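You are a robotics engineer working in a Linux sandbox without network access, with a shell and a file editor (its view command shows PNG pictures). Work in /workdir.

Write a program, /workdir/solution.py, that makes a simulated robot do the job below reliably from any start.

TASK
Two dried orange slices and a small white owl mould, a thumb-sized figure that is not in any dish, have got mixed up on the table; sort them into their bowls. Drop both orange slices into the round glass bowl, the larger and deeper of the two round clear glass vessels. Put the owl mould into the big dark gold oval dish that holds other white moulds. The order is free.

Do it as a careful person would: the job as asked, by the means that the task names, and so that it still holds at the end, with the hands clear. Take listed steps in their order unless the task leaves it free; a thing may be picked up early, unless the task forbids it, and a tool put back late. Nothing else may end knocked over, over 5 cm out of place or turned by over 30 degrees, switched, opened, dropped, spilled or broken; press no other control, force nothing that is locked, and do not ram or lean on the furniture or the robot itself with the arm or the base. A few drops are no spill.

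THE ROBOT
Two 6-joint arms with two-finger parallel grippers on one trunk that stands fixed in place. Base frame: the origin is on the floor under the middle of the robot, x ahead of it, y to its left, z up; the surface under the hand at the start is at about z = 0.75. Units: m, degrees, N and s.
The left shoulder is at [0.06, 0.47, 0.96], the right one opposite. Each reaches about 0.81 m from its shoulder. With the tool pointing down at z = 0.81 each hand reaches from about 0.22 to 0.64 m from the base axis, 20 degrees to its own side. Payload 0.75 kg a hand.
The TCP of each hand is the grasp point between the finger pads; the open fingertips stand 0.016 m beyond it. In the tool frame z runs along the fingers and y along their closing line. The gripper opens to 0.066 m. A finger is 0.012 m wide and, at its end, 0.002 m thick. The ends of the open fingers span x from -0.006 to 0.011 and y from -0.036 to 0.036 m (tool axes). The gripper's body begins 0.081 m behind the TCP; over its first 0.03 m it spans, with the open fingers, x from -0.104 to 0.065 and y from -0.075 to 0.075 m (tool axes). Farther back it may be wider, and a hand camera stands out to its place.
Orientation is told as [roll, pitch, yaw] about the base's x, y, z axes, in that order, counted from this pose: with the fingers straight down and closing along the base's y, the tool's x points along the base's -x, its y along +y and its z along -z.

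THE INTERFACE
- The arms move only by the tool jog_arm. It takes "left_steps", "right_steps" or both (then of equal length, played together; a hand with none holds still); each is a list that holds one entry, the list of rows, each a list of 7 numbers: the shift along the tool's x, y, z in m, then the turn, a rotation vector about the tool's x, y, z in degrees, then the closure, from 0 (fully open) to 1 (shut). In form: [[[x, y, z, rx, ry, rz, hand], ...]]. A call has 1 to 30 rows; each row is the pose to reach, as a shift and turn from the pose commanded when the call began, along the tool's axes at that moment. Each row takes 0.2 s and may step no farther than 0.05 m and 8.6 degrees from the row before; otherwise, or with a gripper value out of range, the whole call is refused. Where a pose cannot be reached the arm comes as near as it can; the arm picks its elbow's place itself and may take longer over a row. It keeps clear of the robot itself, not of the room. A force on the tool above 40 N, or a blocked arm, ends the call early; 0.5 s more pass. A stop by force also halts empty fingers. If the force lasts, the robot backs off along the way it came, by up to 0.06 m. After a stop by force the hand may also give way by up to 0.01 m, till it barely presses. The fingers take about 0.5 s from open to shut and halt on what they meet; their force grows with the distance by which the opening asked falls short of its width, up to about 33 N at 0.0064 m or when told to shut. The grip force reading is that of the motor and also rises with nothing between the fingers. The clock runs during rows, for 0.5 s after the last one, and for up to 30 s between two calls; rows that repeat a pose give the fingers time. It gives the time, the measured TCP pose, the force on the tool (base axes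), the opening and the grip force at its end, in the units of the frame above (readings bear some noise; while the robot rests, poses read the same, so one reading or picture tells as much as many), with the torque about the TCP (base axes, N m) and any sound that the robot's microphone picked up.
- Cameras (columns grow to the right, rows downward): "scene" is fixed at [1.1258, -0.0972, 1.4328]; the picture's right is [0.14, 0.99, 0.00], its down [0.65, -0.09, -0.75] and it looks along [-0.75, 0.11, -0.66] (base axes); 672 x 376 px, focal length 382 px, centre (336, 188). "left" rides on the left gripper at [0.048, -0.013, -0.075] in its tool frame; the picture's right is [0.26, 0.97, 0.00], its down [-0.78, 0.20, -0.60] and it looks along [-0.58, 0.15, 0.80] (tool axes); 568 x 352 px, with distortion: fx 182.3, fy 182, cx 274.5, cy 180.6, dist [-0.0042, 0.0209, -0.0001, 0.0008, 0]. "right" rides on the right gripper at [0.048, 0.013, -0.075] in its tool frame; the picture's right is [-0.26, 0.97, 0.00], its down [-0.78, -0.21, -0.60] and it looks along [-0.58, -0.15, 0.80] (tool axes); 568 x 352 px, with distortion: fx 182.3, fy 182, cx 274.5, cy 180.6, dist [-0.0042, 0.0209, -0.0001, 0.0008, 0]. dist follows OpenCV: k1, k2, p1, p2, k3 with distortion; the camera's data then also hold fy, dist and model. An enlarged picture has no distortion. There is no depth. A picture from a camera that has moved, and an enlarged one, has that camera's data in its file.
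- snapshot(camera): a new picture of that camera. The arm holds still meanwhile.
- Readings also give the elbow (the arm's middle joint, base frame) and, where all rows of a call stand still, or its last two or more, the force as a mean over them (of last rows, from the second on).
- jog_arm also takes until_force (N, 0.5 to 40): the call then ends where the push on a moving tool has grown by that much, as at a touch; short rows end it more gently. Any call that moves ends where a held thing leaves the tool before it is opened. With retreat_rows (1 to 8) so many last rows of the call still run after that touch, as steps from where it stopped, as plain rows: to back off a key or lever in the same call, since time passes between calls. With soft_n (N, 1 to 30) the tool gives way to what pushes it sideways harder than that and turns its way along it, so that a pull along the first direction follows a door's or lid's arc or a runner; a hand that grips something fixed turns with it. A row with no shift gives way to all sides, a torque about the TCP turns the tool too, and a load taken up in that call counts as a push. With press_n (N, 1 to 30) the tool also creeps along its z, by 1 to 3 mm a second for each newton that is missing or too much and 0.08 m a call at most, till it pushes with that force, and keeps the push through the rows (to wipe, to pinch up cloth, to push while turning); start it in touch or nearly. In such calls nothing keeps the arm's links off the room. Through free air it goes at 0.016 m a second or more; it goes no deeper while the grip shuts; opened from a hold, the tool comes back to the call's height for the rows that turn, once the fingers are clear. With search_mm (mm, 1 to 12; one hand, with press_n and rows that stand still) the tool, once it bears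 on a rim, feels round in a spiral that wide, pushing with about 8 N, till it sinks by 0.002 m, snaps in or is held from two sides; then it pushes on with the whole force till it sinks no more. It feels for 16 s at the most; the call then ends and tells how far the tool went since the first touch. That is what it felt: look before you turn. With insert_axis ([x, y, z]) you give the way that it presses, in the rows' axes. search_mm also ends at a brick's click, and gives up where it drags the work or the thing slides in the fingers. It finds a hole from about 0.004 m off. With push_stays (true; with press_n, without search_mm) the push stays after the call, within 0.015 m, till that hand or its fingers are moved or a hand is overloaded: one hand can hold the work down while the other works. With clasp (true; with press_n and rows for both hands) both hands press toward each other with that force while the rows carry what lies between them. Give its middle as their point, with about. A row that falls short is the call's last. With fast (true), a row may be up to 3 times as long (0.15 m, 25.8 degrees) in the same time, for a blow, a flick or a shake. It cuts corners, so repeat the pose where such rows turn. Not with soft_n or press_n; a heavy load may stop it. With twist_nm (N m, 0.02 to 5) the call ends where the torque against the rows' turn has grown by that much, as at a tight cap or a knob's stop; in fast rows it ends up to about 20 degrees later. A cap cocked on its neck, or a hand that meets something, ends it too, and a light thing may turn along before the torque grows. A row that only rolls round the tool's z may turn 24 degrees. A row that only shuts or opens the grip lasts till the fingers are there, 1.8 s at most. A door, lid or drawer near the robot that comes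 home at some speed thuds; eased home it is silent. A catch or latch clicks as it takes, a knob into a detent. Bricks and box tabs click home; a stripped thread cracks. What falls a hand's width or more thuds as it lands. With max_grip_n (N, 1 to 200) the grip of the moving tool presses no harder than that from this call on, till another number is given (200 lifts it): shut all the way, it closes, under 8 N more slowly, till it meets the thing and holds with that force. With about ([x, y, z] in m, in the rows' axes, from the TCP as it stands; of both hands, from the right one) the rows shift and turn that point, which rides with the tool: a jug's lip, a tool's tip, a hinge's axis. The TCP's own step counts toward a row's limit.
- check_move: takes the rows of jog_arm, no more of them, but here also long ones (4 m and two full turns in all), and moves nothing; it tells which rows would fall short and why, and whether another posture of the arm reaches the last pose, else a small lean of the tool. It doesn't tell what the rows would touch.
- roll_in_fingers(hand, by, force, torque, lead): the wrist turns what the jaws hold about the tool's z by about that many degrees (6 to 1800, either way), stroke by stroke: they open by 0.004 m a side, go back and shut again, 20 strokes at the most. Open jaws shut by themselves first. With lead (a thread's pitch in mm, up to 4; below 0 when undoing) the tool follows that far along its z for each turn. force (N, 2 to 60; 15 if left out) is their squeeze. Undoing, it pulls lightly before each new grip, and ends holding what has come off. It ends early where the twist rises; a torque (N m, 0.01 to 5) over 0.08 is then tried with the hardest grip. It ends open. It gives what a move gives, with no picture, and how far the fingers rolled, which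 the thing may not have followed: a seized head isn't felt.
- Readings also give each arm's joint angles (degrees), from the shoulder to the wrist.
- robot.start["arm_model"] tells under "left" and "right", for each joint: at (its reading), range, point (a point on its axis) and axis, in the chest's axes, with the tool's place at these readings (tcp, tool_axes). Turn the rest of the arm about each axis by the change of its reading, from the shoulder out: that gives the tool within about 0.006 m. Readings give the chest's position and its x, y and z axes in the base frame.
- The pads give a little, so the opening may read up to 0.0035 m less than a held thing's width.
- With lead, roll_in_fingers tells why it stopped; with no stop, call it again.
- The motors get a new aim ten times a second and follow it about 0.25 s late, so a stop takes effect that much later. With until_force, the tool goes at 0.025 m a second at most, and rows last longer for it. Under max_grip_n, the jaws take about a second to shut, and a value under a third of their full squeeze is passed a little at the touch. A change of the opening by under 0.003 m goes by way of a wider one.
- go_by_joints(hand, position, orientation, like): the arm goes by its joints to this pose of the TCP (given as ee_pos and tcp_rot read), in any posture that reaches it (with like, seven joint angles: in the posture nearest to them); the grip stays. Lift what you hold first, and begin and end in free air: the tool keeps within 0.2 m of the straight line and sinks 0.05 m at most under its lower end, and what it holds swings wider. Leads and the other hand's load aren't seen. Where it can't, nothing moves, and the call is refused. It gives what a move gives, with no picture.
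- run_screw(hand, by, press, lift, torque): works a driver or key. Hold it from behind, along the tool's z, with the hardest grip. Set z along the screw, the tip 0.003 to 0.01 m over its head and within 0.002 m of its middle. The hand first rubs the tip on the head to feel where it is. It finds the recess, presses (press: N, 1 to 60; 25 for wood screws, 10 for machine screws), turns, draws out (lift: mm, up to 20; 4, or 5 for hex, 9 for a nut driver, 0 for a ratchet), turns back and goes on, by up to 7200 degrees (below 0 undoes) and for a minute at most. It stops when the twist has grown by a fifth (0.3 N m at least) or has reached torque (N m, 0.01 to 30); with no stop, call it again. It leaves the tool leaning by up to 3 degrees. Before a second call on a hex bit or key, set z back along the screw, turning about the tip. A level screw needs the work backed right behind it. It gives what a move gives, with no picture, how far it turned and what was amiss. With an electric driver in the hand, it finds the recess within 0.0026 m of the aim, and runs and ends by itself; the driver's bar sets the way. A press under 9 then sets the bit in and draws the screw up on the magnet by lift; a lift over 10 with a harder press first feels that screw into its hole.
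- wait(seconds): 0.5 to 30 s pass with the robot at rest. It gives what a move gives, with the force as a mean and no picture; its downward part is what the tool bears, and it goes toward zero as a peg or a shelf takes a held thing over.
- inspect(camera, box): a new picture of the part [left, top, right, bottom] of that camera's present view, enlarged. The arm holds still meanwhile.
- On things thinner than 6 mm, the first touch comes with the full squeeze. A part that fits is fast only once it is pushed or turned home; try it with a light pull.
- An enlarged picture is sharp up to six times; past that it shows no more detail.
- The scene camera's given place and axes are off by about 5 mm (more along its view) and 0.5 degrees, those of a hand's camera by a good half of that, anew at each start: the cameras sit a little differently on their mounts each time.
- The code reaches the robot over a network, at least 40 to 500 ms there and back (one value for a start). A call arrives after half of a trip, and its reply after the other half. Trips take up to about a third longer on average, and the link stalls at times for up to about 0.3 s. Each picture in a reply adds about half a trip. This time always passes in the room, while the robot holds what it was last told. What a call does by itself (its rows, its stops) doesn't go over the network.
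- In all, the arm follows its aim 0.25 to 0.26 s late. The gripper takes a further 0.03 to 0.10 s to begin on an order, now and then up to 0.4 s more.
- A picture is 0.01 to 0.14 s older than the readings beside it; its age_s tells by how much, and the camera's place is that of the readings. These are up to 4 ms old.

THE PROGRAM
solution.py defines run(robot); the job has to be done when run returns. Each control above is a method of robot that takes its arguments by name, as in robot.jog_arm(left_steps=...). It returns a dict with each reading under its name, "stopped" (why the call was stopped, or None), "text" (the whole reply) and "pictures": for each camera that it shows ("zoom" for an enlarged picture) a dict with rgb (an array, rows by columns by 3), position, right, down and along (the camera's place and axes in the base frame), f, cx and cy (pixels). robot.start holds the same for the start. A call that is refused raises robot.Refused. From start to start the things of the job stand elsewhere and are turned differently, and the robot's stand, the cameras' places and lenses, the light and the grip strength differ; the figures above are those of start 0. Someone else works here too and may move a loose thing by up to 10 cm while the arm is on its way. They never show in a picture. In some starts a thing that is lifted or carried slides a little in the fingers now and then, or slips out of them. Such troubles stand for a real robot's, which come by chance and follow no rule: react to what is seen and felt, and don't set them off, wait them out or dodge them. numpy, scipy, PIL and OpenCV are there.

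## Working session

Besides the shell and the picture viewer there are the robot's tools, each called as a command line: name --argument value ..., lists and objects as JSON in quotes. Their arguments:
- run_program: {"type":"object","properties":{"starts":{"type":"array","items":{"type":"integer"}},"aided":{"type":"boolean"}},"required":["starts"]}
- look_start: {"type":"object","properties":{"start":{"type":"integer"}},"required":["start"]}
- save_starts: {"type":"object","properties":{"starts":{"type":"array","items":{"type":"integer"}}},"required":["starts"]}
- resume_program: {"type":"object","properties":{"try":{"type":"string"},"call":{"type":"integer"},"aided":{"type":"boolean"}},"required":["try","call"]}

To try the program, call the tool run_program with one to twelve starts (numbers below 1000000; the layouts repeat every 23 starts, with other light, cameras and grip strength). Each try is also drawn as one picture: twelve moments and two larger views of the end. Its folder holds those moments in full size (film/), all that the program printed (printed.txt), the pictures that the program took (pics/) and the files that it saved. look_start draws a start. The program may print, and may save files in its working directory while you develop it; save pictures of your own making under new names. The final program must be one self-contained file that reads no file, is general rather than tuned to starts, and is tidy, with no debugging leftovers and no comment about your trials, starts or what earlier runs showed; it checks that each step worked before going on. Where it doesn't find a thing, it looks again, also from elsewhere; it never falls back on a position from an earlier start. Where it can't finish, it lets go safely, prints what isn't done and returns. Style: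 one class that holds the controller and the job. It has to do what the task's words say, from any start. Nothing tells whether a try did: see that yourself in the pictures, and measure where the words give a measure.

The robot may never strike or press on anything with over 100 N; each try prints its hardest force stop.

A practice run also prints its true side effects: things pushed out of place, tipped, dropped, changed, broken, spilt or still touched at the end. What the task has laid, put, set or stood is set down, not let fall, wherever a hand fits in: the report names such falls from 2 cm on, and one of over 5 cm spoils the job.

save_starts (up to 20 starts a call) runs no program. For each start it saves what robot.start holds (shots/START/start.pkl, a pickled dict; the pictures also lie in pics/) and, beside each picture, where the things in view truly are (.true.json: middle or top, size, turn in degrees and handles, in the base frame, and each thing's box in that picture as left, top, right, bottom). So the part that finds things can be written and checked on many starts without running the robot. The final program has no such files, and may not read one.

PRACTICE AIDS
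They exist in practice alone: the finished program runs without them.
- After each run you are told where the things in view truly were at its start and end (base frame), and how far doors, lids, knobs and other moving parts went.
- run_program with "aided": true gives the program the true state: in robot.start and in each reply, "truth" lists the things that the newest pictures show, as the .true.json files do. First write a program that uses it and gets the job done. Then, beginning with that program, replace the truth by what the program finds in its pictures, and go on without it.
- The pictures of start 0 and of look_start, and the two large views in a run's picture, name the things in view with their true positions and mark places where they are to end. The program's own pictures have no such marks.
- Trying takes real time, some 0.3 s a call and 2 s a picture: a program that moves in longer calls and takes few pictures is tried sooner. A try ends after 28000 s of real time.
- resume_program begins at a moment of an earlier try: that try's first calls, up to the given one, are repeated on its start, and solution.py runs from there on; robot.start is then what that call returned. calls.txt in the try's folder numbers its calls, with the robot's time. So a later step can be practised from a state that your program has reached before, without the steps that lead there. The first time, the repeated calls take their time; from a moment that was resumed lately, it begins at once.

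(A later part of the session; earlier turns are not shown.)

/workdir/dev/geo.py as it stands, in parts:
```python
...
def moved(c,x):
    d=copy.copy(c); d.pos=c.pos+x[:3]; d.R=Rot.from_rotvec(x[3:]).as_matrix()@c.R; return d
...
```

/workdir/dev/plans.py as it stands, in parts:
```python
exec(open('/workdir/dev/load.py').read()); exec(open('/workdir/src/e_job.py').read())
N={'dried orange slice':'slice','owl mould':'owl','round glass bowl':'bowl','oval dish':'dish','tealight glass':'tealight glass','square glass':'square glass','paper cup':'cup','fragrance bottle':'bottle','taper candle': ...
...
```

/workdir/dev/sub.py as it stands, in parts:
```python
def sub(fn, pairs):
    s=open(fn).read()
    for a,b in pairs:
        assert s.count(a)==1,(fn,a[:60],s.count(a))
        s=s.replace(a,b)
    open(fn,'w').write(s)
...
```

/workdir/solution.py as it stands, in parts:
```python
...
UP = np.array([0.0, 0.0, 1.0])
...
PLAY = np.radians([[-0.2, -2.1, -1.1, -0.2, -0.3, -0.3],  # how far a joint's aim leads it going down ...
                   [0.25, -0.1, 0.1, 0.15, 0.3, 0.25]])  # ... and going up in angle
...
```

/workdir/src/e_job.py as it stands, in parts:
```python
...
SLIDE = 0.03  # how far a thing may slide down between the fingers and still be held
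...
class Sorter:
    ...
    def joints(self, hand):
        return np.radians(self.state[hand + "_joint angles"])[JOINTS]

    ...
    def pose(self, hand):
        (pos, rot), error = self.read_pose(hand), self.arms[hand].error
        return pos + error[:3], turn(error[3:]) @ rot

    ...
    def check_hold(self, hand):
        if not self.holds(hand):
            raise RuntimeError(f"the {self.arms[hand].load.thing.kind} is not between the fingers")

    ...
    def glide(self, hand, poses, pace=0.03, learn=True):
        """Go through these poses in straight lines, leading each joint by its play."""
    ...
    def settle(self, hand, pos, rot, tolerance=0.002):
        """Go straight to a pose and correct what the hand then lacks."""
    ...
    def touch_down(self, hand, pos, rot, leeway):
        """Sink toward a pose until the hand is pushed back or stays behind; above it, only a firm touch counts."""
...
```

```bash
cd /workdir && head -c 28000 src/e_job*
```

```text
# ---------------------------------------------------------------- the controller and the job

WORK = (0.17, 0.80, -0.45, 0.45)  # where things are looked for ...
NEAR_WORK = (0.17, 0.68, -0.45, 0.45)  # ... and where they can be in the hands' way
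OBSTACLES = ("cup", "bottle", "square glass", "tealight glass")
LOOKS = {"owl": ("standing owl", "lying owl"),
         "slice": ("large slice", "small slice", "upturned large slice", "upturned small slice")}
VESSELS = {"owl": "dish", "slice": "bowl"}
COUNTS = {"owl": 1, "slice": 2}
GRASPS = {  # opening before the grasp, opening asked for, range of the held width, squeeze, heights of the looks
    "owl": Record(opening=0.052, shut=0.015, widths=(0.022, 0.036), force=15, looks=(0.06, 0.048)),
    "slice": Record(opening=0.05, shut=0.028, widths=(0.0295, 0.042), force=5, looks=(0.045, 0.016)),
}
LEANS = (-10, 0, 6, 12, 18, 24, 30, 35)
FAR_BOX, NEAR_BOX, TIP_BOX = (132, 0, 416, 176), (62, 0, 488, 264), (190, 96, 360, 202)  # parts of a hand's picture
RIM = TABLE + 0.072  # of the bowl
RELEASE = 0.014  # how far the fingers open to let go
SLIDE = 0.03  # how far a thing may slide down between the fingers and still be held
FRESH_DOUBT = 0.006  # how far off a hand may show the table after a long way
ROUNDS = 16


class Sorter:
    """Controls both arms and does the job.

    Poses are (position, axes) on the map.  A step that has not worked raises RuntimeError."""

    def __init__(self, robot):
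        self.robot, self.state = robot, robot.start
        self.arms = {hand: make_arm(robot.start, hand) for hand in SIDE}
        self.scene = self.chart = self.litter = self.room = None
        self.known, self.loose, self.moulds, self.empty_places = {}, [], [], []
        self.wanted, self.lifted = dict(COUNTS), set()

    # ------------------------------------------------------------ readings

    def joints(self, hand):
        return np.radians(self.state[hand + "_joint angles"])[JOINTS]

    def opening(self, hand):
        return self.state[hand + "_gripper_width"]

    def read_pose(self, hand):
        rot = Rotation.from_euler("xyz", self.state[hand + "_tcp_rot"], degrees=True).as_matrix()
        return np.array(self.state[hand + "_ee_pos"]), rot @ DOWN

    def pose(self, hand):
        (pos, rot), error = self.read_pose(hand), self.arms[hand].error
        return pos + error[:3], turn(error[3:]) @ rot

    def holds(self, hand):
        load = self.arms[hand].load
        return bool(load) and load.grasp.widths[0] < self.opening(hand) < load.grasp.widths[1]

    def check_hold(self, hand):
        if not self.holds(hand):
            raise RuntimeError(f"the {self.arms[hand].load.thing.kind} is not between the fingers")

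    # ------------------------------------------------------------ moving

    def send(self, hand, aims, **options):
        """Command these joint angles one after the other, as rows of tool steps."""
        arm, steps = self.arms[hand], []
        for before, aim in zip([arm.aim] + aims, aims):
            (pos, rot, _), (next_pos, next_rot, _) = forward(arm, before), forward(arm, aim)
            size = max(np.linalg.norm(next_pos - pos) / 0.04, np.linalg.norm(turn_vector(rot.T @ next_rot)) / 0.11)
            steps += list(np.linspace(before, aim, int(size) + 2)[1:])
        for part in np.array_split(steps, len(steps) // 30 + 1):
            pos, rot, _ = forward(arm, arm.aim)
            rows = [np.r_[(next_pos - pos) @ rot, np.degrees(turn_vector(rot.T @ next_rot)), arm.closure].tolist()
                    for next_pos, next_rot, _ in (forward(arm, aim) for aim in part)]
            self.state = self.robot.jog_arm(**{hand + "_steps": [rows]}, **options)
            arm.aim = self.joints(hand) if self.state["stopped"] else part[-1]
            if self.state["stopped"]:
                raise RuntimeError(f"the {hand} arm was stopped: {self.state['stopped']}")

    def glide(self, hand, poses, pace=0.03, learn=True):
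        """Go through these poses in straight lines, leading each joint by its play."""
        arm = self.arms[hand]
        angles = passed = self.joints(hand)
        here, aim, aims = forward(arm, angles)[:2], arm.aim, []
        moved, rising = np.zeros(6, bool), np.zeros(6, int)
        for pos, rot in poses:
            rot = turn(-arm.error[3:]) @ rot
            goal = within_reach(arm, pos - arm.error[:3], rot), rot
            size = max(np.linalg.norm(goal[0] - here[0]), np.linalg.norm(turn_vector(rot @ here[1].T)) / 4)
            for share in np.linspace(0, 1, int(1.4 * size / pace) + 2)[1:]:
                angles = inverse(arm, *between(here, goal, share * share * (3 - 2 * share)), angles)
                moves = np.abs(angles - passed) > 0.001
                moved, rising = moved | moves, np.where(moves, angles > passed, rising)
                aim, passed = np.where(moves, (angles + arm.lead[rising, range(6)], angles), (aim, passed))
                aims.append(aim)
            here = goal
        self.send(hand, aims + [aim] * 2)
        if learn:
            lead = np.clip(aim - self.joints(hand), *(PLAY[rising, range(6)] + [[-0.025], [0.025]]))
            arm.lead[rising[moved], moved.nonzero()[0]] = lead[moved]

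    def settle(self, hand, pos, rot, tolerance=0.002):
        """Go straight to a pose and correct what the hand then lacks."""
        for _ in range(4):
            self.glide(hand, [(pos, rot)], pace=0.015)
            miss = self.pose(hand)[0] - pos
            if np.hypot(*miss[:2]) < tolerance and abs(miss[2]) < 2 * tolerance:
                return
        if np.linalg.norm(miss) > 4 * tolerance:
            raise RuntimeError(f"the {hand} hand does not get to its place")

    def touch_down(self, hand, pos, rot, leeway):
        """Sink toward a pose until the hand is pushed back or stays behind; above it, only a firm touch counts."""
        level = last = self.pose(hand)[0][2] - pos[2]
        forces = []
        while level > -0.012:
            level -= max(0.001, level / 4)
            self.glide(hand, [(pos + level * UP, rot)], learn=False)
            reached, force = self.pose(hand)[0][2] - pos[2], self.state[hand + "_mean force"][2]
            push = force - np.percentile(forces, 75) if len(forces) > 2 and reached > level else 0
            lag = reached - level if last - reached < 0.0006 else 0
            if max(push / 3, lag / 0.0025) > np.interp(reached, [0.001, 0.005], [1, 3.5]):
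                if reached > leeway:
                    raise RuntimeError("something is in the way under the hand")
                return
            last = reached
            forces.append(force)
        raise RuntimeError("nothing was felt under the hand")

    def choose_way(self, hand, start, goal):
        """The way that is lowest and takes a load over the fewest things: poses, and the least height at each."""
        arm, points = self.arms[hand], hand_points(self.opening(hand))
        if arm.load:
            has_slid = self.opening(hand) < arm.load.width - 0.0015
            points = np.r_[points, arm.load.points + [0, 0, SLIDE * has_slid]]
        middle, half_turned = between(start, goal, 0.5)
        outward = (middle - arm.shoulder) * [1, 1, 0]
        if half_turned[:, 0] @ outward > 0.5 * np.linalg.norm(outward):
            half_turned = turn(np.pi * UP) @ half_turned
        tops, ways = np.maximum(self.room[..., -1], TABLE + 0.02), []
        for detour in (0, 0.12, -0.12, 0.25, -0.25, 0.4, -0.4):
            via = middle + detour * np.cross(UP, goal[0] - start[0]), half_turned
            if detour and (via[0][0] < min(start[0][0], goal[0][0]) or stretch(arm, *via) > REACH):
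                continue
            poses = [between(*ends, share) for ends in ((start, via), (via, goal)) for share in np.linspace(0, 1, 12)]
            places, hull = np.array([pos for pos, _ in poses]), np.array([pos + points @ rot.T for pos, rot in poses])
            floors = places[:, 2] + (look_up(tops, ROOM, hull) - hull[..., 2]).max(1)
            level = max(floors[floors > places[:, 2]], default=TABLE)
            cost = level + 0.03 * abs(detour)
            if arm.load:
                cost += 0.15 * look_up(np.maximum(self.room[..., -1] > 0, self.litter), ROOM, places).mean()
            ways.append(Record(poses=poses, floors=floors, level=level, cost=cost))
        return min(ways, key=lambda way: way.cost)

    def travel(self, hand, pos, rot):
        """Rise, cross over and come down.  A load stays low while the way is clear, so that it cannot fall far."""
        arm, start = self.arms[hand], self.pose(hand)
        way, low = self.choose_way(hand, start, (pos, rot)), start[0][2] + 0.015
        climb = max(0, np.argmax(way.floors > low) - 2) if arm.load else 0
        middle, last = len(way.poses) // 2, len(way.poses) - 1
        marks = [(k, low) for k in sorted({0, min(middle, climb), climb}) if climb]
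        marks += [(k, max(way.poses[k][0][2], way.level)) for k in sorted({climb, max(middle, climb), last})]
        poses = [(np.append(way.poses[k][0][:2], z), way.poses[k][1]) for k, z in marks]
        self.glide(hand, poses + [(pos, rot)], pace=0.025 if arm.load else 0.04)
        if arm.load:
            self.check_hold(hand)

    def grip(self, hand, opening, force=200):
        arm = self.arms[hand]
        arm.closure = 1 - min(opening / FULL_OPENING, 1)
        self.send(hand, [arm.aim] * 5, max_grip_n=force)

    def tuck(self, hand, aside=False):
        """Put the hand where it is out of the cameras' way, or out of the other hand's."""
        arm, side = self.arms[hand], SIDE[hand]
        pos = np.array([0.27, 0.52 * side, 1.08] if aside else [0.14, 0.25 * side, 1.06])
        rot = tool_axes(0 if aside else -60 * side, 0)
        if arm.aim is not None:
            if np.linalg.norm(self.read_pose(hand)[0] - pos) < 0.04:
                return
            self.travel(hand, pos, rot)
        angles = Rotation.from_matrix(rot @ DOWN).as_euler("xyz", degrees=True)
        self.state = self.robot.go_by_joints(hand=hand, position=pos.tolist(), orientation=angles.tolist())
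        arm.aim, arm.lead = inverse(arm, pos, rot, self.joints(hand)), PLAY.copy()

    # ------------------------------------------------------------ looking

    def picture(self, camera, box):
        return make_view(self.robot.inspect(camera=camera, box=[int(edge) for edge in box])["pictures"]["zoom"])

    def look_scene(self, area):
        """The scene camera's view of an area, joined from enlarged parts."""
        whole = make_view(self.robot.start["pictures"]["scene"])
        size = np.array(whole.mask.shape[::-1])
        pixels = np.clip(project(whole, list(product(area[:2], area[2:], (TABLE, TABLE + 0.04)))), 0, size)
        part = size / 3
        low = np.minimum(pixels.min(0), size - part)
        high = np.maximum(pixels.max(0) - part, low)
        counts = np.ceil((high - low) / (part - 2)).astype(int) + 1
        corners = product(*map(np.linspace, low, high, counts))
        view = join_tiles([self.picture("scene", [*corner, *(corner + part)]) for corner in corners])
        return altered(view, pos=self.scene.pos, rot=self.scene.rot) if self.scene else view

    def without_candle(self, view):
        hide(view, placed(lathe((11, 60), (11, 300)), self.known["candle"].xy), 0.004)
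        return view

    def map_table(self):
        """Draw the map anew from the scene camera's view of the whole table; give that view."""
        scene = self.look_scene(WORK)
        self.known["candle"] = find([scene], "candle", WORK)[0]
        self.chart = make_chart(self.without_candle(scene))
        return scene

    def locate_camera(self, hand):
        view, (pos, rot) = self.picture(hand, TIP_BOX), self.read_pose(hand)
        self.arms[hand].camera = camera_place(altered(view, pos=(view.pos - pos) @ rot, rot=rot.T @ view.rot))

    def hand_picture(self, hand, box):
        """The hand's view as the readings place it, without the fingers and what they hold."""
        view, (pos, rot), arm = self.picture(hand, box), self.read_pose(hand), self.arms[hand]
        if arm.camera is not None:
            view.pos = pos + rot @ arm.camera
        for part in finger_corners(self.opening(hand)) + ([arm.load.points] if arm.load else []):
            hide(view, pos + part @ rot.T, 0.04)
        return view

    def place_view(self, hand, view, tcp, doubt):
        """Match a hand's view to the map, and take from that how far the hand is from its readings."""
        arm = self.arms[hand]
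        guess = shifted(view, arm.error, tcp)
        for wider in (doubt, 0.015) if doubt == FRESH_DOUBT else (doubt,):
            fitted = register(guess, tcp + arm.error[:3], self.chart, wider)
            if fitted:
                arm.error = np.r_[arm.error[:3] + fitted.change[:3], turn_vector(fitted.rot @ view.rot.T)]
                return fitted
        return guess

    def look(self, hand, doubt):
        return self.place_view(hand, self.hand_picture(hand, NEAR_BOX), self.read_pose(hand)[0], doubt)

    def look_around(self, middle):
        """Pictures from above by both hands, each as (hand, view as read, TCP as read)."""
        pictures = []
        for hand, side in SIDE.items():
            for ahead, aside, heading in ((0.18, 0.16, -25), (0.03, -0.04, -35), (0.0, 0.17, -15)):
                for lean in range(5, 45, 5):
                    rot = tool_axes(heading * side, lean)
                    sight, camera = rot @ [-0.19, 0, 0.98], rot @ [0.048, -0.013 * side, -0.075]
                    pos = on_plane(np.array([middle + ahead, aside * side, TABLE]), sight, 1.05 + camera[2]) - camera
                    if stretch(self.arms[hand], pos, rot) < 0.565:
                        break
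                self.travel(hand, pos, rot)
                if self.arms[hand].camera is None and self.arms[hand].closure == 0:
                    self.locate_camera(hand)
                pictures.append((hand, self.hand_picture(hand, FAR_BOX), self.read_pose(hand)[0]))
            self.tuck(hand)
        return pictures

    # ------------------------------------------------------------ keeping track of the things

    def draw_room(self, without=None):
        things = [thing for thing in [*self.known.values(), *self.loose] if thing is not without]
        bodies = [drawn(thing.body + self.moulds * (thing.kind == "dish"), thing.xy, thing.yaw) for thing in things]
        self.room = make_room(np.max([drawn([PLATFORM])] + bodies, 0))

    def stands_free(self, thing):
        return not any(lies_in(thing.xy, other.body[0], other) for other in self.known.values()
                       if other.name != thing.name)

    def find_again(self, thing, views, reach=0.012):
        """Tell whether the views show a thing within this reach of where it was, and if so, note its place."""
        matches = find_any(views, LOOKS["slice"] if thing.kind == "slice" else [thing.name], around(thing.xy, reach))
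        if thing.kind == "dish" and score_in_place(views, thing) > 0.75 * max([1] + [match.score for match in matches]):
            return True
        for match in sorted(matches, key=lambda match: distance(match, thing)):
            faint = thing.score >= 1 and match.score > 0.6 and distance(match, thing) < 0.004
            if (faint or match.score >= 1) and self.stands_free(match):
                thing.xy, thing.yaw = match.xy, thing.yaw + (match.yaw - thing.yaw + np.pi / 2) % np.pi - np.pi / 2
                return True
        return False

    def has_moved(self, thing, view=None):
        """Find a thing again in a hand's view, or a vessel with the scene camera; tell whether it has moved."""
        before = thing.xy
        if not (view and self.find_again(thing, [view])):
            if thing.kind in VESSELS.values():
                view = self.without_candle(self.look_scene(around(before, 0.2)))
            if not any(self.find_again(thing, [view], reach) for reach in (0.012, 0.12)):
                self.empty_places.append(before)
                raise RuntimeError(f"the {thing.kind} is not seen where it was")
        return np.linalg.norm(thing.xy - before) > 0.007

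    def owl_is_in_dish(self, scene):
        """Whether something pale has joined the moulds in the dish."""
        dish = self.known["dish"]
        now, before = (drawn(moulds, dish.xy, dish.yaw) for moulds in (mould_tiers(scene, dish), self.moulds))
        return ((now > 0) & (cv2.dilate(before, disc(0.006)) == 0)).sum() * ROOM.step ** 2 > 0.0005

    def count_loose(self, kind):
        return sum(thing.kind == kind for thing in self.loose)

    def find_loose(self, views, least):
        """Find what is still to be sorted; tell whether that is just what was expected.

        What is expected counts from the score `least` on, a slice beyond that only if it is sure."""
        if "owl" in self.lifted and "dish" in self.known and self.owl_is_in_dish(views[0]):
            self.wanted["owl"] = 0
        self.loose = []
        for kind in ("owl", "slice") if self.wanted["owl"] else ("slice",):
            matches = [match for match in find_any(views, LOOKS[kind], WORK) if self.stands_free(match)
                       and sum(np.linalg.norm(match.xy - xy) < 0.015 for xy in self.empty_places) < 2]
            self.loose += [match for rank, match in enumerate(matches[:COUNTS[kind]])
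                           if match.score >= (least if rank < self.wanted[kind] else 1)]
        return all(self.count_loose(kind) == count for kind, count in self.wanted.items())

    def find_fixture(self, name, views, area):
        """Find a vessel or an obstacle: where it was, or else anywhere in the area."""
        if name in self.known and self.find_again(self.known[name], views):
            return
        self.known.pop(name, None)
        matches = [match for match in find(views, name, area) if match.score >= 1 and self.stands_free(match)]
        if matches:
            self.known[name] = matches[0]
            if name == "dish":
                self.moulds = mould_tiers(views[0], matches[0])

    def survey(self, scene):
        """Add the hands' views to the scene camera's, correct the map by them, and find all that stands there."""
        self.draw_room()
        slices = [thing.xy[0] for thing in find_any([scene], LOOKS["slice"][:2], WORK) if thing.score >= 1]
        pictures = self.look_around(np.clip(np.mean(slices), 0.27, 0.42) if slices else 0.35)
        if self.scene is None:
            sightings = [(hand, view, tcp, register(view, tcp, self.chart, 0.015)) for hand, view, tcp in pictures]
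            self.scene = adjust_scene(scene, [sighting for sighting in sightings if sighting[3]])
            scene = self.map_table()
        views = [scene] + [self.place_view(*picture, 0.015) for picture in pictures]
        self.find_fixture("dish", [scene], WORK)
        self.find_fixture("bowl", views, WORK)
        for name in OBSTACLES:
            self.find_fixture(name, views, NEAR_WORK)
        self.litter = litter_map(views)
        return views

    def take_stock(self, thorough):
        """See how things stand: with the scene camera, and if that leaves a doubt, with the hands' too."""
        for hand in SIDE:
            self.tuck(hand)
        scene = self.map_table()
        if thorough or not (all([self.find_again(self.known[name], [scene]) for name in self.known if name != "candle"])
                            and self.find_loose([scene], 1)):
            self.find_loose(self.survey(scene), 0.75)
        self.draw_room()

    # ------------------------------------------------------------ planning

    def stance_at(self, hand, thing, places, points, leans, headings=None):
        """The best stance for taking this thing from one of these places on the table, or for leaving it there."""
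        def penalty(spots, rot):
            tips = spots[:, None] + np.array([[0, -0.03, TIP], [0, 0.03, TIP]]) @ rot.T
            return look_up(self.litter, ROOM, tips).sum(1) + 5 * rot[2, 0] ** 2 * (thing.kind == "slice")

        return best_stance(self.arms[hand], self.room, lambda rot: grasp_place(thing, places, rot), points, leans,
                           headings, penalty)

    def free_places(self, places):
        """Those of the places that have the most room around them."""
        gaps = cv2.distanceTransform((self.room[..., 1] == 0).astype(np.uint8), cv2.DIST_L2, 5) * ROOM.step
        gaps = np.minimum(look_up(gaps, ROOM, places), 0.05)
        best = np.argsort(-gaps)[:40]
        return places[best[gaps[best] > 0.018]]

    def plan_bowl(self, hand, thing):
        points, places = hand_points(0.046), self.known["bowl"].xy[None]
        return best_stance(self.arms[hand], self.room, lambda rot: grasp_place(thing, places, rot, RIM + 0.004),
                           points[points[:, 2] < -0.02], LEANS[1:])

    def plan_dish(self, hand, thing, lean):
        dish = self.known["dish"]
        places = lattice(np.arange(-0.1, 0.11, 0.006))[:, :2] + dish.xy
        places = self.free_places(places[[lies_in(xy, DISH_FLOOR, dish) for xy in places]])
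        return best_stance(self.arms[hand], self.room, lambda rot: grasp_place(thing, places, rot),
                           np.r_[hand_points(0.03 + RELEASE), held_points(thing, lean)], [lean])

    def plan_relay(self, hand, thing, lean):
        """A clear place on the table, toward the thing's vessel, that both hands reach with ease."""
        toward = self.known[VESSELS[thing.kind]].xy - thing.xy
        places = np.array([thing.xy + share * toward + [ahead, 0]
                           for share, ahead in product(np.linspace(0.1, 0.9, 17), np.linspace(0, 0.1, 6))])
        near = np.linalg.norm(places[:, None] - [arm.shoulder[:2] for arm in self.arms.values()], axis=2).max(1) < 0.61
        clean = look_up(cv2.dilate(self.litter, disc(0.025)), ROOM, places) < 0.9
        points = np.r_[hand_points(GRASPS[thing.kind].opening), held_points(thing, lean)]
        return self.stance_at(hand, thing, self.free_places(places[near & clean]), points, [lean])

    def plan(self, thing):
        """The hand, the grasp and the end of the way for a thing: its vessel, or the other hand's reach."""
        if VESSELS[thing.kind] not in self.known:
            raise RuntimeError(f"the {VESSELS[thing.kind]} is not found")
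        self.draw_room(without=thing)
        headings = np.degrees(thing.yaw) + np.array([-6, 0, 6, 174, 180, 186]) if thing.name == "lying owl" else None
        points, plans = hand_points(GRASPS[thing.kind].opening), []
        for hand in SIDE:
            drop = self.plan_bowl(hand, thing) if thing.kind == "slice" else None
            for lean in LEANS:
                grasp = self.stance_at(hand, thing, thing.xy[None], points, [lean], headings)
                if np.isfinite(grasp.cost):
                    end = drop or self.plan_dish(hand, thing, lean)
                    plans.append(Record(hand=hand, grasp=grasp, end=end, relay=False, cost=grasp.cost + end.cost))
        if min([plan.cost for plan in plans], default=0) > 8:
            for plan in list(plans):
                end = self.plan_relay(plan.hand, thing, plan.grasp.lean)
                plans.append(altered(plan, end=end, relay=True, cost=plan.grasp.cost + end.cost + 5))
        plans = [plan for plan in plans if np.isfinite(plan.cost)]
        if not plans:
            raise RuntimeError(f"no hand can take the {thing.kind} to its place")
        return min(plans, key=lambda plan: plan.cost)

    # ------------------------------------------------------------ the steps

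    def approach(self, thing):
        """Come down over a thing with open fingers, following it if it is moved; give the plan."""
        grasp = GRASPS[thing.kind]
        for _ in range(5):
            plan = self.plan(thing)
            hand, rot = plan.hand, plan.grasp.rot
            for other, side in SIDE.items():
                if other != hand:
                    self.tuck(other, aside=np.linalg.norm(thing.xy - [0.14, 0.25 * side]) < 0.3)
            self.arms[hand].closure = 1 - grasp.opening / FULL_OPENING
            self.draw_room()
            self.travel(hand, plan.grasp.pos - 0.14 * rot[:, 2], rot)
            if self.has_moved(thing, self.look(hand, FRESH_DOUBT)):
                continue
            for move, above, doubt in zip((self.travel, self.settle), grasp.looks, (0.002, 0.001)):
                move(hand, grasp_place(thing, thing.xy, rot) + above * UP, rot)
                if self.has_moved(thing, self.look(hand, doubt)):
                    self.rise(hand)
                    break
            else:
                return plan
        raise RuntimeError(f"the {thing.kind} does not stay in its place")

    def pick(self, thing, hand, stance):
        arm, grasp, rot = self.arms[hand], GRASPS[thing.kind], stance.rot
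        pos = grasp_place(thing, thing.xy, rot)
        if thing.kind == "slice":
            self.settle(hand, pos + 0.006 * UP, rot, 0.0012)
            self.touch_down(hand, pos, rot, 0.005)
        else:
            for above in (0.022, 0.0):
                self.settle(hand, pos + above * UP, rot)
        self.grip(hand, grasp.shut, grasp.force)
        here = self.pose(hand)[0]
        arm.load = Record(thing=thing, grasp=grasp, points=held_points(thing, stance.lean), home=(here, rot),
                          offset=(here - pos) * UP, width=self.opening(hand))
        self.check_hold(hand)
        self.loose = [other for other in self.loose if other is not thing]
        self.lifted.add(thing.kind)
        self.draw_room()
        self.glide(hand, [(here + 0.025 * UP, rot)], pace=0.01)
        self.check_hold(hand)

    def rise(self, hand):
        pos, rot = self.pose(hand)
        self.glide(hand, [(pos + 0.07 * UP, rot)], pace=0.015)

    def let_go(self, hand):
        self.grip(hand, self.opening(hand) + RELEASE)
        self.arms[hand].load = None
        self.rise(hand)

    def set_down(self, hand, pos, rot):
        """Lower what the hand holds until it rests, and leave it there."""
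        self.settle(hand, pos + (SLIDE + 0.008) * UP, rot, 0.003)
        self.check_hold(hand)
        self.touch_down(hand, pos, rot, SLIDE)
        self.let_go(hand)

    def put_on_table(self, hand, pos, rot):
        self.travel(hand, pos + 0.05 * UP, rot)
        self.look(hand, 0.003)
        self.set_down(hand, pos, rot)

    def count_dropped_slice(self):
        self.wanted["slice"] = max(0, self.wanted["slice"] - 1)

    def drop_into_bowl(self, hand):
        bowl, load = self.known["bowl"], self.arms[hand].load
        for _ in range(5):
            self.draw_room()
            stance = self.plan_bowl(hand, load.thing)
            if not np.isfinite(stance.cost):
                raise RuntimeError("the bowl is out of this hand's reach")
            rot = stance.rot
            self.travel(hand, stance.pos - 0.08 * rot[:, 2], rot)
            if self.has_moved(bowl, self.look(hand, 0.002)):
                continue
            self.settle(hand, grasp_place(load.thing, bowl.xy, rot, RIM + 0.035), rot, 0.003)
            if self.has_moved(bowl, self.look(hand, 0.001)):
                continue
            for above in (0.018, 0.004):
                self.settle(hand, grasp_place(load.thing, bowl.xy, rot, RIM + above) + load.offset, rot)
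            self.check_hold(hand)
            self.let_go(hand)
            matches = find_any([self.look(hand, 0.001)], LOOKS["slice"], around(bowl.xy, 0.012))
            if not any(match.score > 0.5 and distance(match, bowl) < 0.02 for match in matches):
                raise RuntimeError("the slice is not seen in the bowl")
            return self.count_dropped_slice()
        raise RuntimeError("the bowl does not stay in its place")

    def put_into_dish(self, hand, lean):
        load = self.arms[hand].load
        for _ in range(5):
            self.draw_room()
            stance = self.plan_dish(hand, load
```

```bash
cd /workdir && tail -c +27700 src/e_job*; echo ------; cat dev/tail.py; cat dev/build.sh; cat dev/lg.sh; ls runs
```

```text
e bowl")
            return self.count_dropped_slice()
        raise RuntimeError("the bowl does not stay in its place")

    def put_into_dish(self, hand, lean):
        load = self.arms[hand].load
        for _ in range(5):
            self.draw_room()
            stance = self.plan_dish(hand, load.thing, lean)
            if not np.isfinite(stance.cost):
                raise RuntimeError("this hand finds no room in the dish")
            self.travel(hand, stance.pos + 0.055 * UP, stance.rot)
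            if not self.has_moved(self.known["dish"]):
                return self.set_down(hand, stance.pos + load.offset, stance.rot)
        raise RuntimeError("the dish does not stay in its place")

    def sort(self, thing):
        plan = self.approach(thing)
        self.pick(thing, plan.hand, plan.grasp)
        if plan.relay:
            self.put_on_table(plan.hand, plan.end.pos + self.arms[plan.hand].load.offset, plan.end.rot)
        elif thing.kind == "slice":
            self.drop_into_bowl(plan.hand)
        else:
            self.put_into_dish(plan.hand, plan.grasp.lean)

    def is_over_bowl(self, hand):
        pos, rot = self.pose(hand)
        return np.linalg.norm((pos + TIP * rot[:, 2])[:2] - self.known["bowl"].xy) < 0.02

    def recover(self):
        """Put back what a hand still holds, count a slice that has slipped into the bowl, and lift the hands."""
        self.state = self.robot.wait(seconds=1)
        for hand, arm in self.arms.items():
            with suppress(RuntimeError, self.robot.Refused):
                if self.holds(hand):
                    self.put_on_table(hand, *arm.load.home)
                elif arm.load and arm.load.thing.kind == "slice" and self.is_over_bowl(hand):
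                    self.count_dropped_slice()
            with suppress(RuntimeError, self.robot.Refused):
                if arm.load:
                    self.let_go(hand)
                elif self.pose(hand)[0][2] < TABLE + 0.12:
                    self.rise(hand)
            arm.load = None

    def run(self):
        setbacks = 0
        for count in range(ROUNDS + 1):
            try:
                self.take_stock(thorough=not count or setbacks > 0)
                if not self.loose or count == ROUNDS:
                    break
                self.sort(self.loose[setbacks // 3 % len(self.loose)])
                setbacks = 0
            except (RuntimeError, self.robot.Refused) as setback:
                print("Looking again:", setback)
                setbacks += 1
                self.recover()
        for kind, vessel in VESSELS.items():
            count = max(self.wanted[kind], self.count_loose(kind))
            if count:
                print(f"Not done: {count} {kind} not seen to go into the {vessel}.")


def run(robot):
    Sorter(robot).run()
------


# ================================================================ development logging
import pickle as _pk, time as _tm, traceback as _tb
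np.set_printoptions(precision=1, suppress=True, linewidth=200)
_LOG = open("dev_log.txt", "w"); _VIEWS = []; _CALLS = [0]; _ME = []


def _p(*a):
    t = _ME[0].state["time_s"] if _ME else 0
    print(f"[{_CALLS[0]:3d} {t:6.1f}]", *a, file=_LOG, flush=True)


def _mm(x):
    return np.asarray(x) * 1000


class _Rob:
    def __init__(self, robot):
        self._r = robot; self.start = robot.start; self.Refused = robot.Refused

    def __getattr__(self, name):
        f = getattr(self._r, name)

        def g(**k):
            _CALLS[0] += 1
            return f(**k)
        return g


def _wrap(name, before=None, after=None):
    old = getattr(Sorter, name)

    def new(self, *a, **k):
        if before: before(self, *a, **k)
        t = _tm.process_time()
        try:
            r = old(self, *a, **k)
        except Exception as e:
            _p("  !!", name, repr(e), [s.opening(h) for s in _ME for h in SIDE]); raise
        if after: after(self, r, _tm.process_time() - t, *a, **k)
        return r
    setattr(Sorter, name, new)


def _th(t):
    return f"{t.name.replace(' ','_')}({t.xy[0]*1000:.0f},{t.xy[1]*1000:.0f} y{np.degrees(t.yaw):.0f} s{t.score:.2f})"


def _st(s):
    return f"pos{_mm(s.pos)} lean{s.lean} gap{s.gap*1000:.0f} cost{s.cost:.1f} head{np.degrees(np.arctan2(-s.rot[1,0],-s.rot[0,0])):.0f}" if np.isfinite(s.cost) else "none"


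def _miss(self, hand, pos, rot):
    p, r = self.pose(hand)
    return f"miss{_mm(p - pos)} rot{np.degrees(turn_vector(r @ rot.T))} F{np.array(self.state.get(hand + '_mean force', self.state[hand + '_ft_force']))} w{self.opening(hand)*1000:.1f}"


def _keep(self, r, dt, hand, view, tcp, doubt):
    e = self.arms[hand].error
    _VIEWS.append(dict(call=_CALLS[0], hand=hand, view=r, pose=self.pose(hand), opening=self.opening(hand)))
    _p("  view", len(_VIEWS) - 1, hand, "n", len(getattr(r, "rays", [])), "err", _mm(e[:3]), np.degrees(e[3:]), f"cpu{dt:.1f}")


_wrap("place_view", after=_keep)
_wrap("look_scene", after=lambda s, r, dt, *a: _VIEWS.append(dict(call=_CALLS[0], hand="scene", view=r)))
_wrap("take_stock", after=lambda s, r, dt, *a, **k: _p("STOCK", s.wanted, *map(_th, s.loose), "|", *map(_th, s.known.values())))
_wrap("plan", after=lambda s, r, dt, t: _p("PLAN", _th(t), r.hand, "relay" * r.relay, _st(r.grasp), "->", _st(r.end), f"cpu{dt:.1f}"))
_wrap("has_moved", after=lambda s, r, dt, t, *a, **k: _p("  spot", _th(t), "MOVED" * bool(r), _LAST[0]))
_LAST = [None]; _fa = find_any


def find_any(*a):
    r = _fa(*a); _LAST[0] = " ".join(_th(t) for t in r[:3]); return r


_wrap("survey", before=lambda s, *a: _p("SURVEY"))
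_wrap("find_again", after=lambda s, r, dt, t, *a: r or _p("  unseen", _th(t), _LAST[0]))
_wrap("owl_is_in_dish", after=lambda s, r, dt, *a: r or _p("  owl not in dish"))
_wrap("locate_camera", after=lambda s, r, dt, h: _p("  CAMERA", h, None if s.arms[h].camera is None else _mm(s.arms[h].camera) - [48, -13 * SIDE[h], -75]))
_wrap("drop_into_bowl", after=lambda s, r, dt, h: _p("  DROPPED", _LAST[0]))
_wrap("glide", before=lambda s, h, poses, *a, **k: s.arms[h].load and len(poses) > 2 and _p("  CARRY", *[_mm(p).round() for p, _ in poses]), after=lambda s, r, dt, h, poses, *a, **k: "learn" in k and _p("    sink", _miss(s, h, *poses[-1])))
_wrap("settle", after=lambda s, r, dt, h, p, rot, *a: _p("  settle", _mm(p), _miss(s, h, p, rot)))
_wrap("travel", after=lambda s, r, dt, h, p, rot: _p(" travel", h, _mm(p), _miss(s, h, p, rot), f"cpu{dt:.1f}"))
_wrap("touch_down", after=lambda s, r, dt, h, p, rot, *a, **k: _p("  touch", _mm(p), _miss(s, h, p, rot)))
_wrap("grip", after=lambda s, r, dt, h, o, *a, **k: _p("  grip", o, f"w{s.opening(h)*1000:.1f} f{s.state[h+'_gripper_force']}"))
_wrap("check_hold", after=lambda s, r, dt, h: _p(f"  hold w{s.opening(h)*1000:.1f} f{s.state[h+'_gripper_force']}"))


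def run(robot):
    sorter = Sorter(_Rob(robot)); _ME.append(sorter)
    try:
        sorter.run()
    except Exception:
        _p(_tb.format_exc()); print(_tb.format_exc()[-400:])
    _p("END")
    _pk.dump(_VIEWS, open("views.pkl", "wb"))
#!/bin/bash
cd /workdir
cat src/a_head.py src/b_geo.py src/c_find.py src/d_room.py src/e_job.py > solution.py
if [ "$1" != "final" ]; then cat dev/tail.py >> solution.py; fi
python3 -c "import ast;ast.parse(open('/workdir/solution.py').read())"
#!/bin/bash
for r in "$@"; do echo "== $r"; grep "PLAN\|touch\|grip\|!!\|MOVED\|CARRY\|DROPPED\|unseen" /workdir/runs/$r/dev_log.txt | sed 's/ cpu.*//; s/  */ /g' | cut -c1-170; done
003_start0
004_start0
004_start13
004_start3
005_start0
006_start0
006_start1
006_start8
007_start0
007_start1
007_start10
007_start11
007_start2
007_start3
007_start4
007_start5
007_start6
007_start7
007_start8
007_start9
008_start0
009_start0
010_start0
011_start0
012_start0
012_start1
012_start2
012_start3
013_start1
013_start4
013_start7
013_start8
014_start4
015_start0
015_start1
015_start10
015_start11
015_start2
015_start3
015_start4
015_start5
015_start6
015_start7
015_start8
015_start9
016_start2
016_start4
016_start8
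017_start10
017_start11
017_start12
017_start5
017_start6
017_start9
018_start13
018_start14
018_start15
018_start16
018_start17
018_start18
018_start19
018_start20
018_start21
018_start22
019_start10
019_start12
019_start15
019_start16
019_start18
019_start7
```

```bash
cd /workdir && grep -h "PLAN\|settle\|sink\|touch\|grip\|hold\|!!" runs/019_start10/dev_log.txt | sed 's/ cpu.*//; s/  */ /g' | cut -c1-150 | head -90
```

```text
[ 32 46.4] PLAN standing_owl(336,132 y0 s1.60) left pos[336.7 130.6 778.8] lean24 gap22 cost0.9 head-51 -> pos[650.5 184. 778.8] lean24 gap12 cost2.6 
[ 37 91.0] settle [337.2 130.1 826.8] miss[-0.5 -1.1 0.1] rot[ 0. -0.2 -0.2] F[ 3.3 -1.6 5.8] w52.2
[ 39 93.6] settle [337.7 130.1 800.8] miss[ 0.7 -1.5 0.1] rot[ 0. -0.2 0.2] F[ 2. -3. 6.2] w52.2
[ 40 95.6] settle [337.7 130.1 778.8] miss[-0. 1.6 -1. ] rot[ 0. -0.2 0.3] F[ 1.4 -3.9 6.2] w52.2
[ 41 98.7] grip 0.015 w29.1 f13.4
[ 41 98.7] hold w29.1 f13.4
[ 42 100.9] hold w28.9 f13.7
[ 43 107.4] hold w29.1 f13.0
[ 50 114.7] settle [650.5 184. 814.2] miss[-2.5 -0.5 -5.2] rot[ 0.6 0.6 -0.5] F[ 9.3 -4.2 -3.9] w28.8
[ 50 114.7] hold w28.8 f13.7
[ 51 116.2] sink miss[ 0.7 -1.8 3.9] rot[-0.3 -0.7 0.2] F[ 6.9 -3.5 4. ] w28.8
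[ 52 117.7] sink miss[ 0.5 -1. 3.7] rot[-0.3 -0.4 0.1] F[-8.1 3.4 2.9] w28.8
[ 53 119.2] sink miss[ 2.7 -1.5 6. ] rot[-0.5 -1. 0.1] F[-10.1 4.4 4. ] w28.8
[ 54 120.7] sink miss[ 3.1 -1.4 7.9] rot[-0.5 -1.2 0. ] F[ 3.2 -2.5 4.8] w28.8
[ 55 122.2] sink miss[ 2.7 -0.9 7.4] rot[-0.4 -1. 0. ] F[-3. 0.7 4.8] w28.8
[ 56 123.7] sink miss[ 2.3 -0.5 6.5] rot[-0.3 -0.9 0. ] F[-7.6 3. 4.4] w28.8
[ 57 125.2] sink miss[ 2.7 -0.5 6.3] rot[-0.4 -1. 0. ] F[-5.1 1.5 4.4] w28.8
[ 58 126.7] sink miss[ 2.2 -0.2 4. ] rot[-0.3 -0.8 0. ] F[-17.4 7.2 3.8] w28.8
[ 59 128.2] sink miss[ 2.1 -0.1 3.5] rot[-0.2 -0.7 0. ] F[-25.9 11.1 3.3] w28.8
[ 60 129.7] sink miss[ 2.2 -0.1 4.1] rot[-0.2 -0.7 0.1] F[-19.7 8.3 4.1] w28.8
[ 61 131.2] sink miss[ 2.9 -0.2 5. ] rot[-0.3 -0.9 0. ] F[-11.2 3.7 4.6] w28.8
[ 62 132.7] sink miss[2.7 0.1 4.8] rot[-0.3 -0.9 0. ] F[-11.9 4.8 4.4] w28.8
[ 63 134.2] sink miss[2.9 0.2 5.6] rot[-0.3 -0.9 0. ] F[-10.4 4.4 4.5] w28.8
[ 64 135.7] sink miss[2.9 0.5 4. ] rot[-0.3 -0.7 0.1] F[-24.6 10.5 4.3] w28.8
[ 65 137.2] sink miss[2.6 0.4 4.5] rot[-0.3 -0.7 0.1] F[ 5.4 -2.1 4.1] w28.7
[ 65 137.2] touch [650.5 184. 776.2] miss[2.6 0.4 0.8] rot[-0.3 -0.7 0.1] F[ 5.4 -2.1 4.1] w28.7
[ 66 139.3] grip 0.0427 w42.9 f0.0
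[ 75 149.7] PLAN large_slice(331,29 y0 s1.64) right pos[331.9 31.3 767.8] lean6 gap22 cost0.4 head69 -> pos[ 391.1 -325.7 843. ] lean0 gap22 cost0.3 h
[ 82 173.2] settle [332.4 31.3 783.8] miss[-1.9 -0. -1.9] rot[ 0.1 -0.2 0.3] F[1.4 3.6 5.1] w50.1
[ 84 176.9] PLAN large_slice(374,106 y0 s1.64) right pos[374. 106. 769.] lean24 gap22 cost2.4 head46 -> pos[ 391.1 -325.7 843. ] lean0 gap22 cost0.3 h
[ 90 188.4] settle [374. 105.5 785. ] miss[-1.1 -1.3 -2.1] rot[-0.1 0.1 -0.3] F[-2.6 -7.1 4. ] w50.1
[ 95 195.2] settle [374. 105.5 775. ] miss[-0.7 -1.4 -1.2] rot[-0.3 -0.1 -0. ] F[14.9 27.8 -6.8] w50.1
[ 96 196.7] sink miss[ 0.1 -0.6 1.1] rot[-0.2 -0.1 0. ] F[ -6.1 -10.1 3.9] w50.1
[ 97 198.2] sink miss[ 0.2 -1. 0.9] rot[-0.3 -0. 0. ] F[ -7.2 -12.6 4.1] w50.1
[ 98 199.7] sink miss[ 0.4 -0.8 1.7] rot[-0.2 -0.1 0. ] F[-4.2 -6.3 4.5] w50.1
[ 99 201.2] sink miss[ 0.7 -0.1 2.2] rot[-0. -0.1 0.1] F[2.4 5.3 4.3] w50.1
[100 202.7] sink miss[ 0.7 -1. -0.2] rot[-0.3 -0. 0. ] F[ -7.2 -12.7 4.8] w50.1
[101 204.2] sink miss[ 0.9 -0.8 0.8] rot[-0.2 -0.1 0. ] F[-11.2 -21.6 5. ] w50.1
[102 205.7] sink miss[ 0.8 -0.4 1.9] rot[-0.1 -0.1 0.1] F[0. 0.2 4.1] w50.1
[103 207.2] sink miss[ 1. -0.1 2.8] rot[-0. -0.1 0.1] F[-2. -3. 6.2] w50.1
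[103 207.2] touch [374. 105.5 769. ] miss[ 1. -0.1 -0.6] rot[-0. -0.1 0.1] F[-2. -3. 6.2] w50.1
[104 210.4] grip 0.028 w34.7 f4.0
[104 210.4] hold w34.7 f4.0
[105 212.5] hold w34.9 f3.0
[107 221.1] hold w34.9 f3.5
[109 224.0] hold w34.9 f2.7
[111 227.2] settle [ 384.1 -324.6 874. ] miss[-1.3 0.2 0.8] rot[0.1 0.1 0.1] F[2.3 0.1 5.8] w34.9
[114 231.1] settle [ 385.1 -326.6 856.5] miss[ 0.4 -0.1 -0.5] rot[-0.1 0.1 0.2] F[-11.1 -4.8 0.5] w34.9
[115 232.8] settle [ 385.1 -326.6 842.5] miss[ 0.3 -0.1 0.9] rot[-0. -0.3 0.2] F[1.9 1.1 5.7] w34.9
[115 232.8] hold w34.9 f3.4
[116 235.1] grip 0.0489 w48.4 f0.1
[128 249.9] PLAN small_slice(336,-147 y0 s1.58) right pos[ 338.8 -145.1 767. ] lean0 gap22 cost0.3 head34 -> pos[ 391.1 -325.7 843. ] lean0 gap22 cost
[133 266.6] settle [ 338.8 -144.6 783. ] miss[ 0.6 -0.3 -2. ] rot[ 0. 0.1 -0.4] F[2.4 2.4 5.1] w49.8
[135 268.9] settle [ 338.8 -144.6 773. ] miss[-0.7 0.8 -0.1] rot[ 0.2 -0.1 -0.1] F[2.6 1.9 5.2] w49.8
[136 270.4] sink miss[3.9 5.1 3. ] rot[ 0.4 -0.7 0.3] F[-9.4 -9.3 3.1] w49.8
[137 271.9] sink miss[-1. -0.7 -0.5] rot[-0.2 -0. 0.3] F[1.6 2.9 4.9] w49.8
[138 273.4] sink miss[2.3 3.3 2.7] rot[ 0.5 -0.6 0.1] F[-7.9 -8.8 4.6] w49.8
[139 274.9] sink miss[-1.8 -1.2 -0.8] rot[-0.3 0.3 -0.1] F[0.2 0.9 3.8] w49.8
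[140 276.4] sink miss[4. 3.6 1.6] rot[ 0.6 -0.5 0.6] F[-8.3 -8.2 4.3] w49.8
[141 278.0] sink miss[ 0.3 -2.1 -0.8] rot[-0. 0.2 0.1] F[1. 2.1 3.5] w49.8
[142 279.5] sink miss[4.8 1.7 2.7] rot[ 0.4 -0.7 0.1] F[-7. -8.7 4. ] w49.8
[142 279.5] touch [ 338.8 -144.6 767. ] miss[4.8 1.7 1. ] rot[ 0.4 -0.7 0.1] F[-7. -8.7 4. ] w49.8
[143 282.4] grip 0.028 w32.1 f3.4
[143 282.4] hold w32.1 f3.4
[144 284.0] !! glide RuntimeError('the right arm was stopped: stopped in row 4 (right hand): the held thing left the tool; the commanded pose is now t
[146 287.8] grip 0.0426 w42.3 f0.1
[171 338.0] PLAN small_slice(334,-145 y0 s1.88) right pos[ 336.8 -143.1 767. ] lean0 gap22 cost0.3 head35 -> pos[ 388.6 -327.2 843. ] lean0 gap22 cost
[176 356.8] settle [ 336.8 -143.1 783. ] miss[ 0. -1.9 0.1] rot[-0.2 0.3 0.2] F[0.9 2.7 5.1] w50.6
[178 359.1] settle [ 336.3 -143.6 773. ] miss[ 0.4 -0.3 -0.7] rot[-0.1 0.1 -0.3] F[ 0.8 -0.8 5.2] w50.6
[179 360.6] sink miss[ 0.2 0.4 -0.4] rot[ 0.2 -0.2 -0.1] F[ 0.2 -1.4 4.3] w50.6
[180 362.1] sink miss[1.1 1.4 1.4] rot[-0.2 -0.1 0.1] F[-6. -7.7 3.5] w50.6
[181 363.6] sink miss[2.2 1.4 0.9] rot[ 0.5 -0.2 0. ] F[0.9 2.7 4.5] w50.6
[182 365.1] sink miss[-0.5 -0.5 -0.2] rot[-0.4 0.1 -0.1] F[-1.7 -3.2 3.4] w50.6
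[183 366.6] sink miss[ 1.1 0.5 -0.3] rot[ 0.1 0. -0.1] F[0.5 2.2 4.4] w50.6
[184 368.1] sink miss[0.9 0.3 0.4] rot[ 0.1 0. -0.1] F[1.1 0.2 4.1] w50.6
[185 369.6] sink miss[0.4 0.7 1.2] rot[0.1 0. 0. ] F[-0.5 -1.2 4.8] w50.6
[186 371.1] sink miss[0.4 0.7 2. ] rot[ 0. -0. 0.1] F[-0.6 -1.2 8.2] w50.6
[186 371.1] touch [ 336.3 -143.6 767. ] miss[ 0.4 0.7 -1. ] rot[ 0. -0. 0.1] F[-0.6 -1.2 8.2] w50.6
[187 374.0] grip 0.028 w35.3 f3.4
[187 374.0] hold w35.3 f3.4
[188 376.1] hold w31.7 f3.8
[189 381.6] hold w31.9 f3.0
[191 384.8] settle [ 390.6 -326.7 874. ] miss[ 1.9 -0.5 3. ] rot[ 0.2 -0.7 -0.2] F[1.5 1.7 5.8] w31.9
[194 388.8] settle [ 390.6 -326.7 855.6] miss[-0.8 0.3 -1.4] rot[ 0.2 0.1 -0.4] F[ 8.5 4.5 -2.7] w31.9
[195 390.5] settle [ 390.6 -326.7 841.6] miss[ 1.7 -0.6 -0.7] rot[-0.3 0.1 0.3] F[2.5 0.8 5.7] w31.9
[195 390.5] hold w31.9 f3.5
[196 392.6] grip 0.045899999999999996 w46.1 f0.0
```

```bash
cd /workdir && cp -r src dev/src_v4 && cat > /tmp/fix1.py <<'EOF'
exec(open('/workdir/dev/sub.py').read())
sub('/workdir/src/e_job.py', [
('''GRASPS = {  # opening before the grasp, opening asked for, range of the held width, squeeze, heights of the looks
    "owl": Record(opening=0.052, shut=0.015, widths=(0.022, 0.036), force=15, looks=(0.06, 0.048)),
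    "slice": Record(opening=0.05, shut=0.028, widths=(0.0295, 0.042), force=5, looks=(0.045, 0.016)),
}
''','''# For each kind: the opening before the grasp, the opening asked for, the range of the held width, the squeeze,
# the heights of the looks before the grasp, and how far it may slide down between the fingers and still be held.
GRASPS = {
    "owl": Record(opening=0.052, shut=0.015, widths=(0.022, 0.036), force=15, looks=(0.06, 0.048), slide=0.03),
    "slice": Record(opening=0.05, shut=0.028, widths=(0.0295, 0.042), force=5, looks=(0.045, 0.016), slide=0.008),
}
'''),
('''SLIDE = 0.03  # how far a thing may slide down between the fingers and still be held
''',''),
('''    def glide(self, hand, poses, pace=0.03, learn=True):
        """Go through these poses in straight lines, leading each joint by its play."""
''','''    def glide(self, hand, poses, pace=0.03, may_touch=False):
        """Go through these poses in straight lines, leading each joint by its play.

        The leads are corrected by where the joints end up, unless a touch may have held them back."""
'''),
('''        if learn:
            lead = np.clip(aim - self.joints(hand), *(PLAY[rising, range(6)] + [[-0.025], [0.025]]))
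            arm.lead[rising[moved], moved.nonzero()[0]] = lead[moved]
''','''        if may_touch:
            moved &= (self.joints(hand) > passed) == rising
        lead = np.clip(aim - self.joints(hand), *(PLAY[rising, range(6)] + [[-0.025], [0.025]]))
        arm.lead[rising[moved], moved.nonzero()[0]] = lead[moved]
'''),
('''[(pos + level * UP, rot)], learn=False)''','''[(pos + level * UP, rot)], may_touch=True)'''),
('''arm.load.points + [0, 0, SLIDE * has_slid]]''','''arm.load.points + [0, 0, arm.load.grasp.slide * has_slid]]'''),
('''        self.settle(hand, pos + (SLIDE + 0.008) * UP, rot, 0.003)
        self.check_hold(hand)
        self.touch_down(hand, pos, rot, SLIDE)
''','''        slide = self.arms[hand].load.grasp.slide
        self.settle(hand, pos + (slide + 0.008) * UP, rot, 0.003)
        self.check_hold(hand)
        self.touch_down(hand, pos, rot, slide)
'''),
('''            self.settle(hand, pos + 0.006 * UP, rot, 0.0012)
            self.touch_down(hand, pos, rot, 0.005)
''','''            for _ in range(3):
                self.settle(hand, pos + 0.006 * UP, rot, 0.0012)
                self.touch_down(hand, pos, rot, 0.005)
                if np.linalg.norm((self.pose(hand)[0] - pos)[:2]) < 0.0025:
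                    break
'''),
])
sub('/workdir/dev/tail.py', [('"learn" in k','"may_touch" in k')])
EOF
python3 /tmp/fix1.py && dev/build.sh && grep -n "SLIDE\|learn" solution.py; cat dev/sub.py
```

```text
def sub(fn, pairs):
    s=open(fn).read()
    for a,b in pairs:
        assert s.count(a)==1,(fn,a[:60],s.count(a))
        s=s.replace(a,b)
    open(fn,'w').write(s)
def between(fn,a,b):
    s=open(fn).read(); return s[s.index(a):s.index(b)]
```

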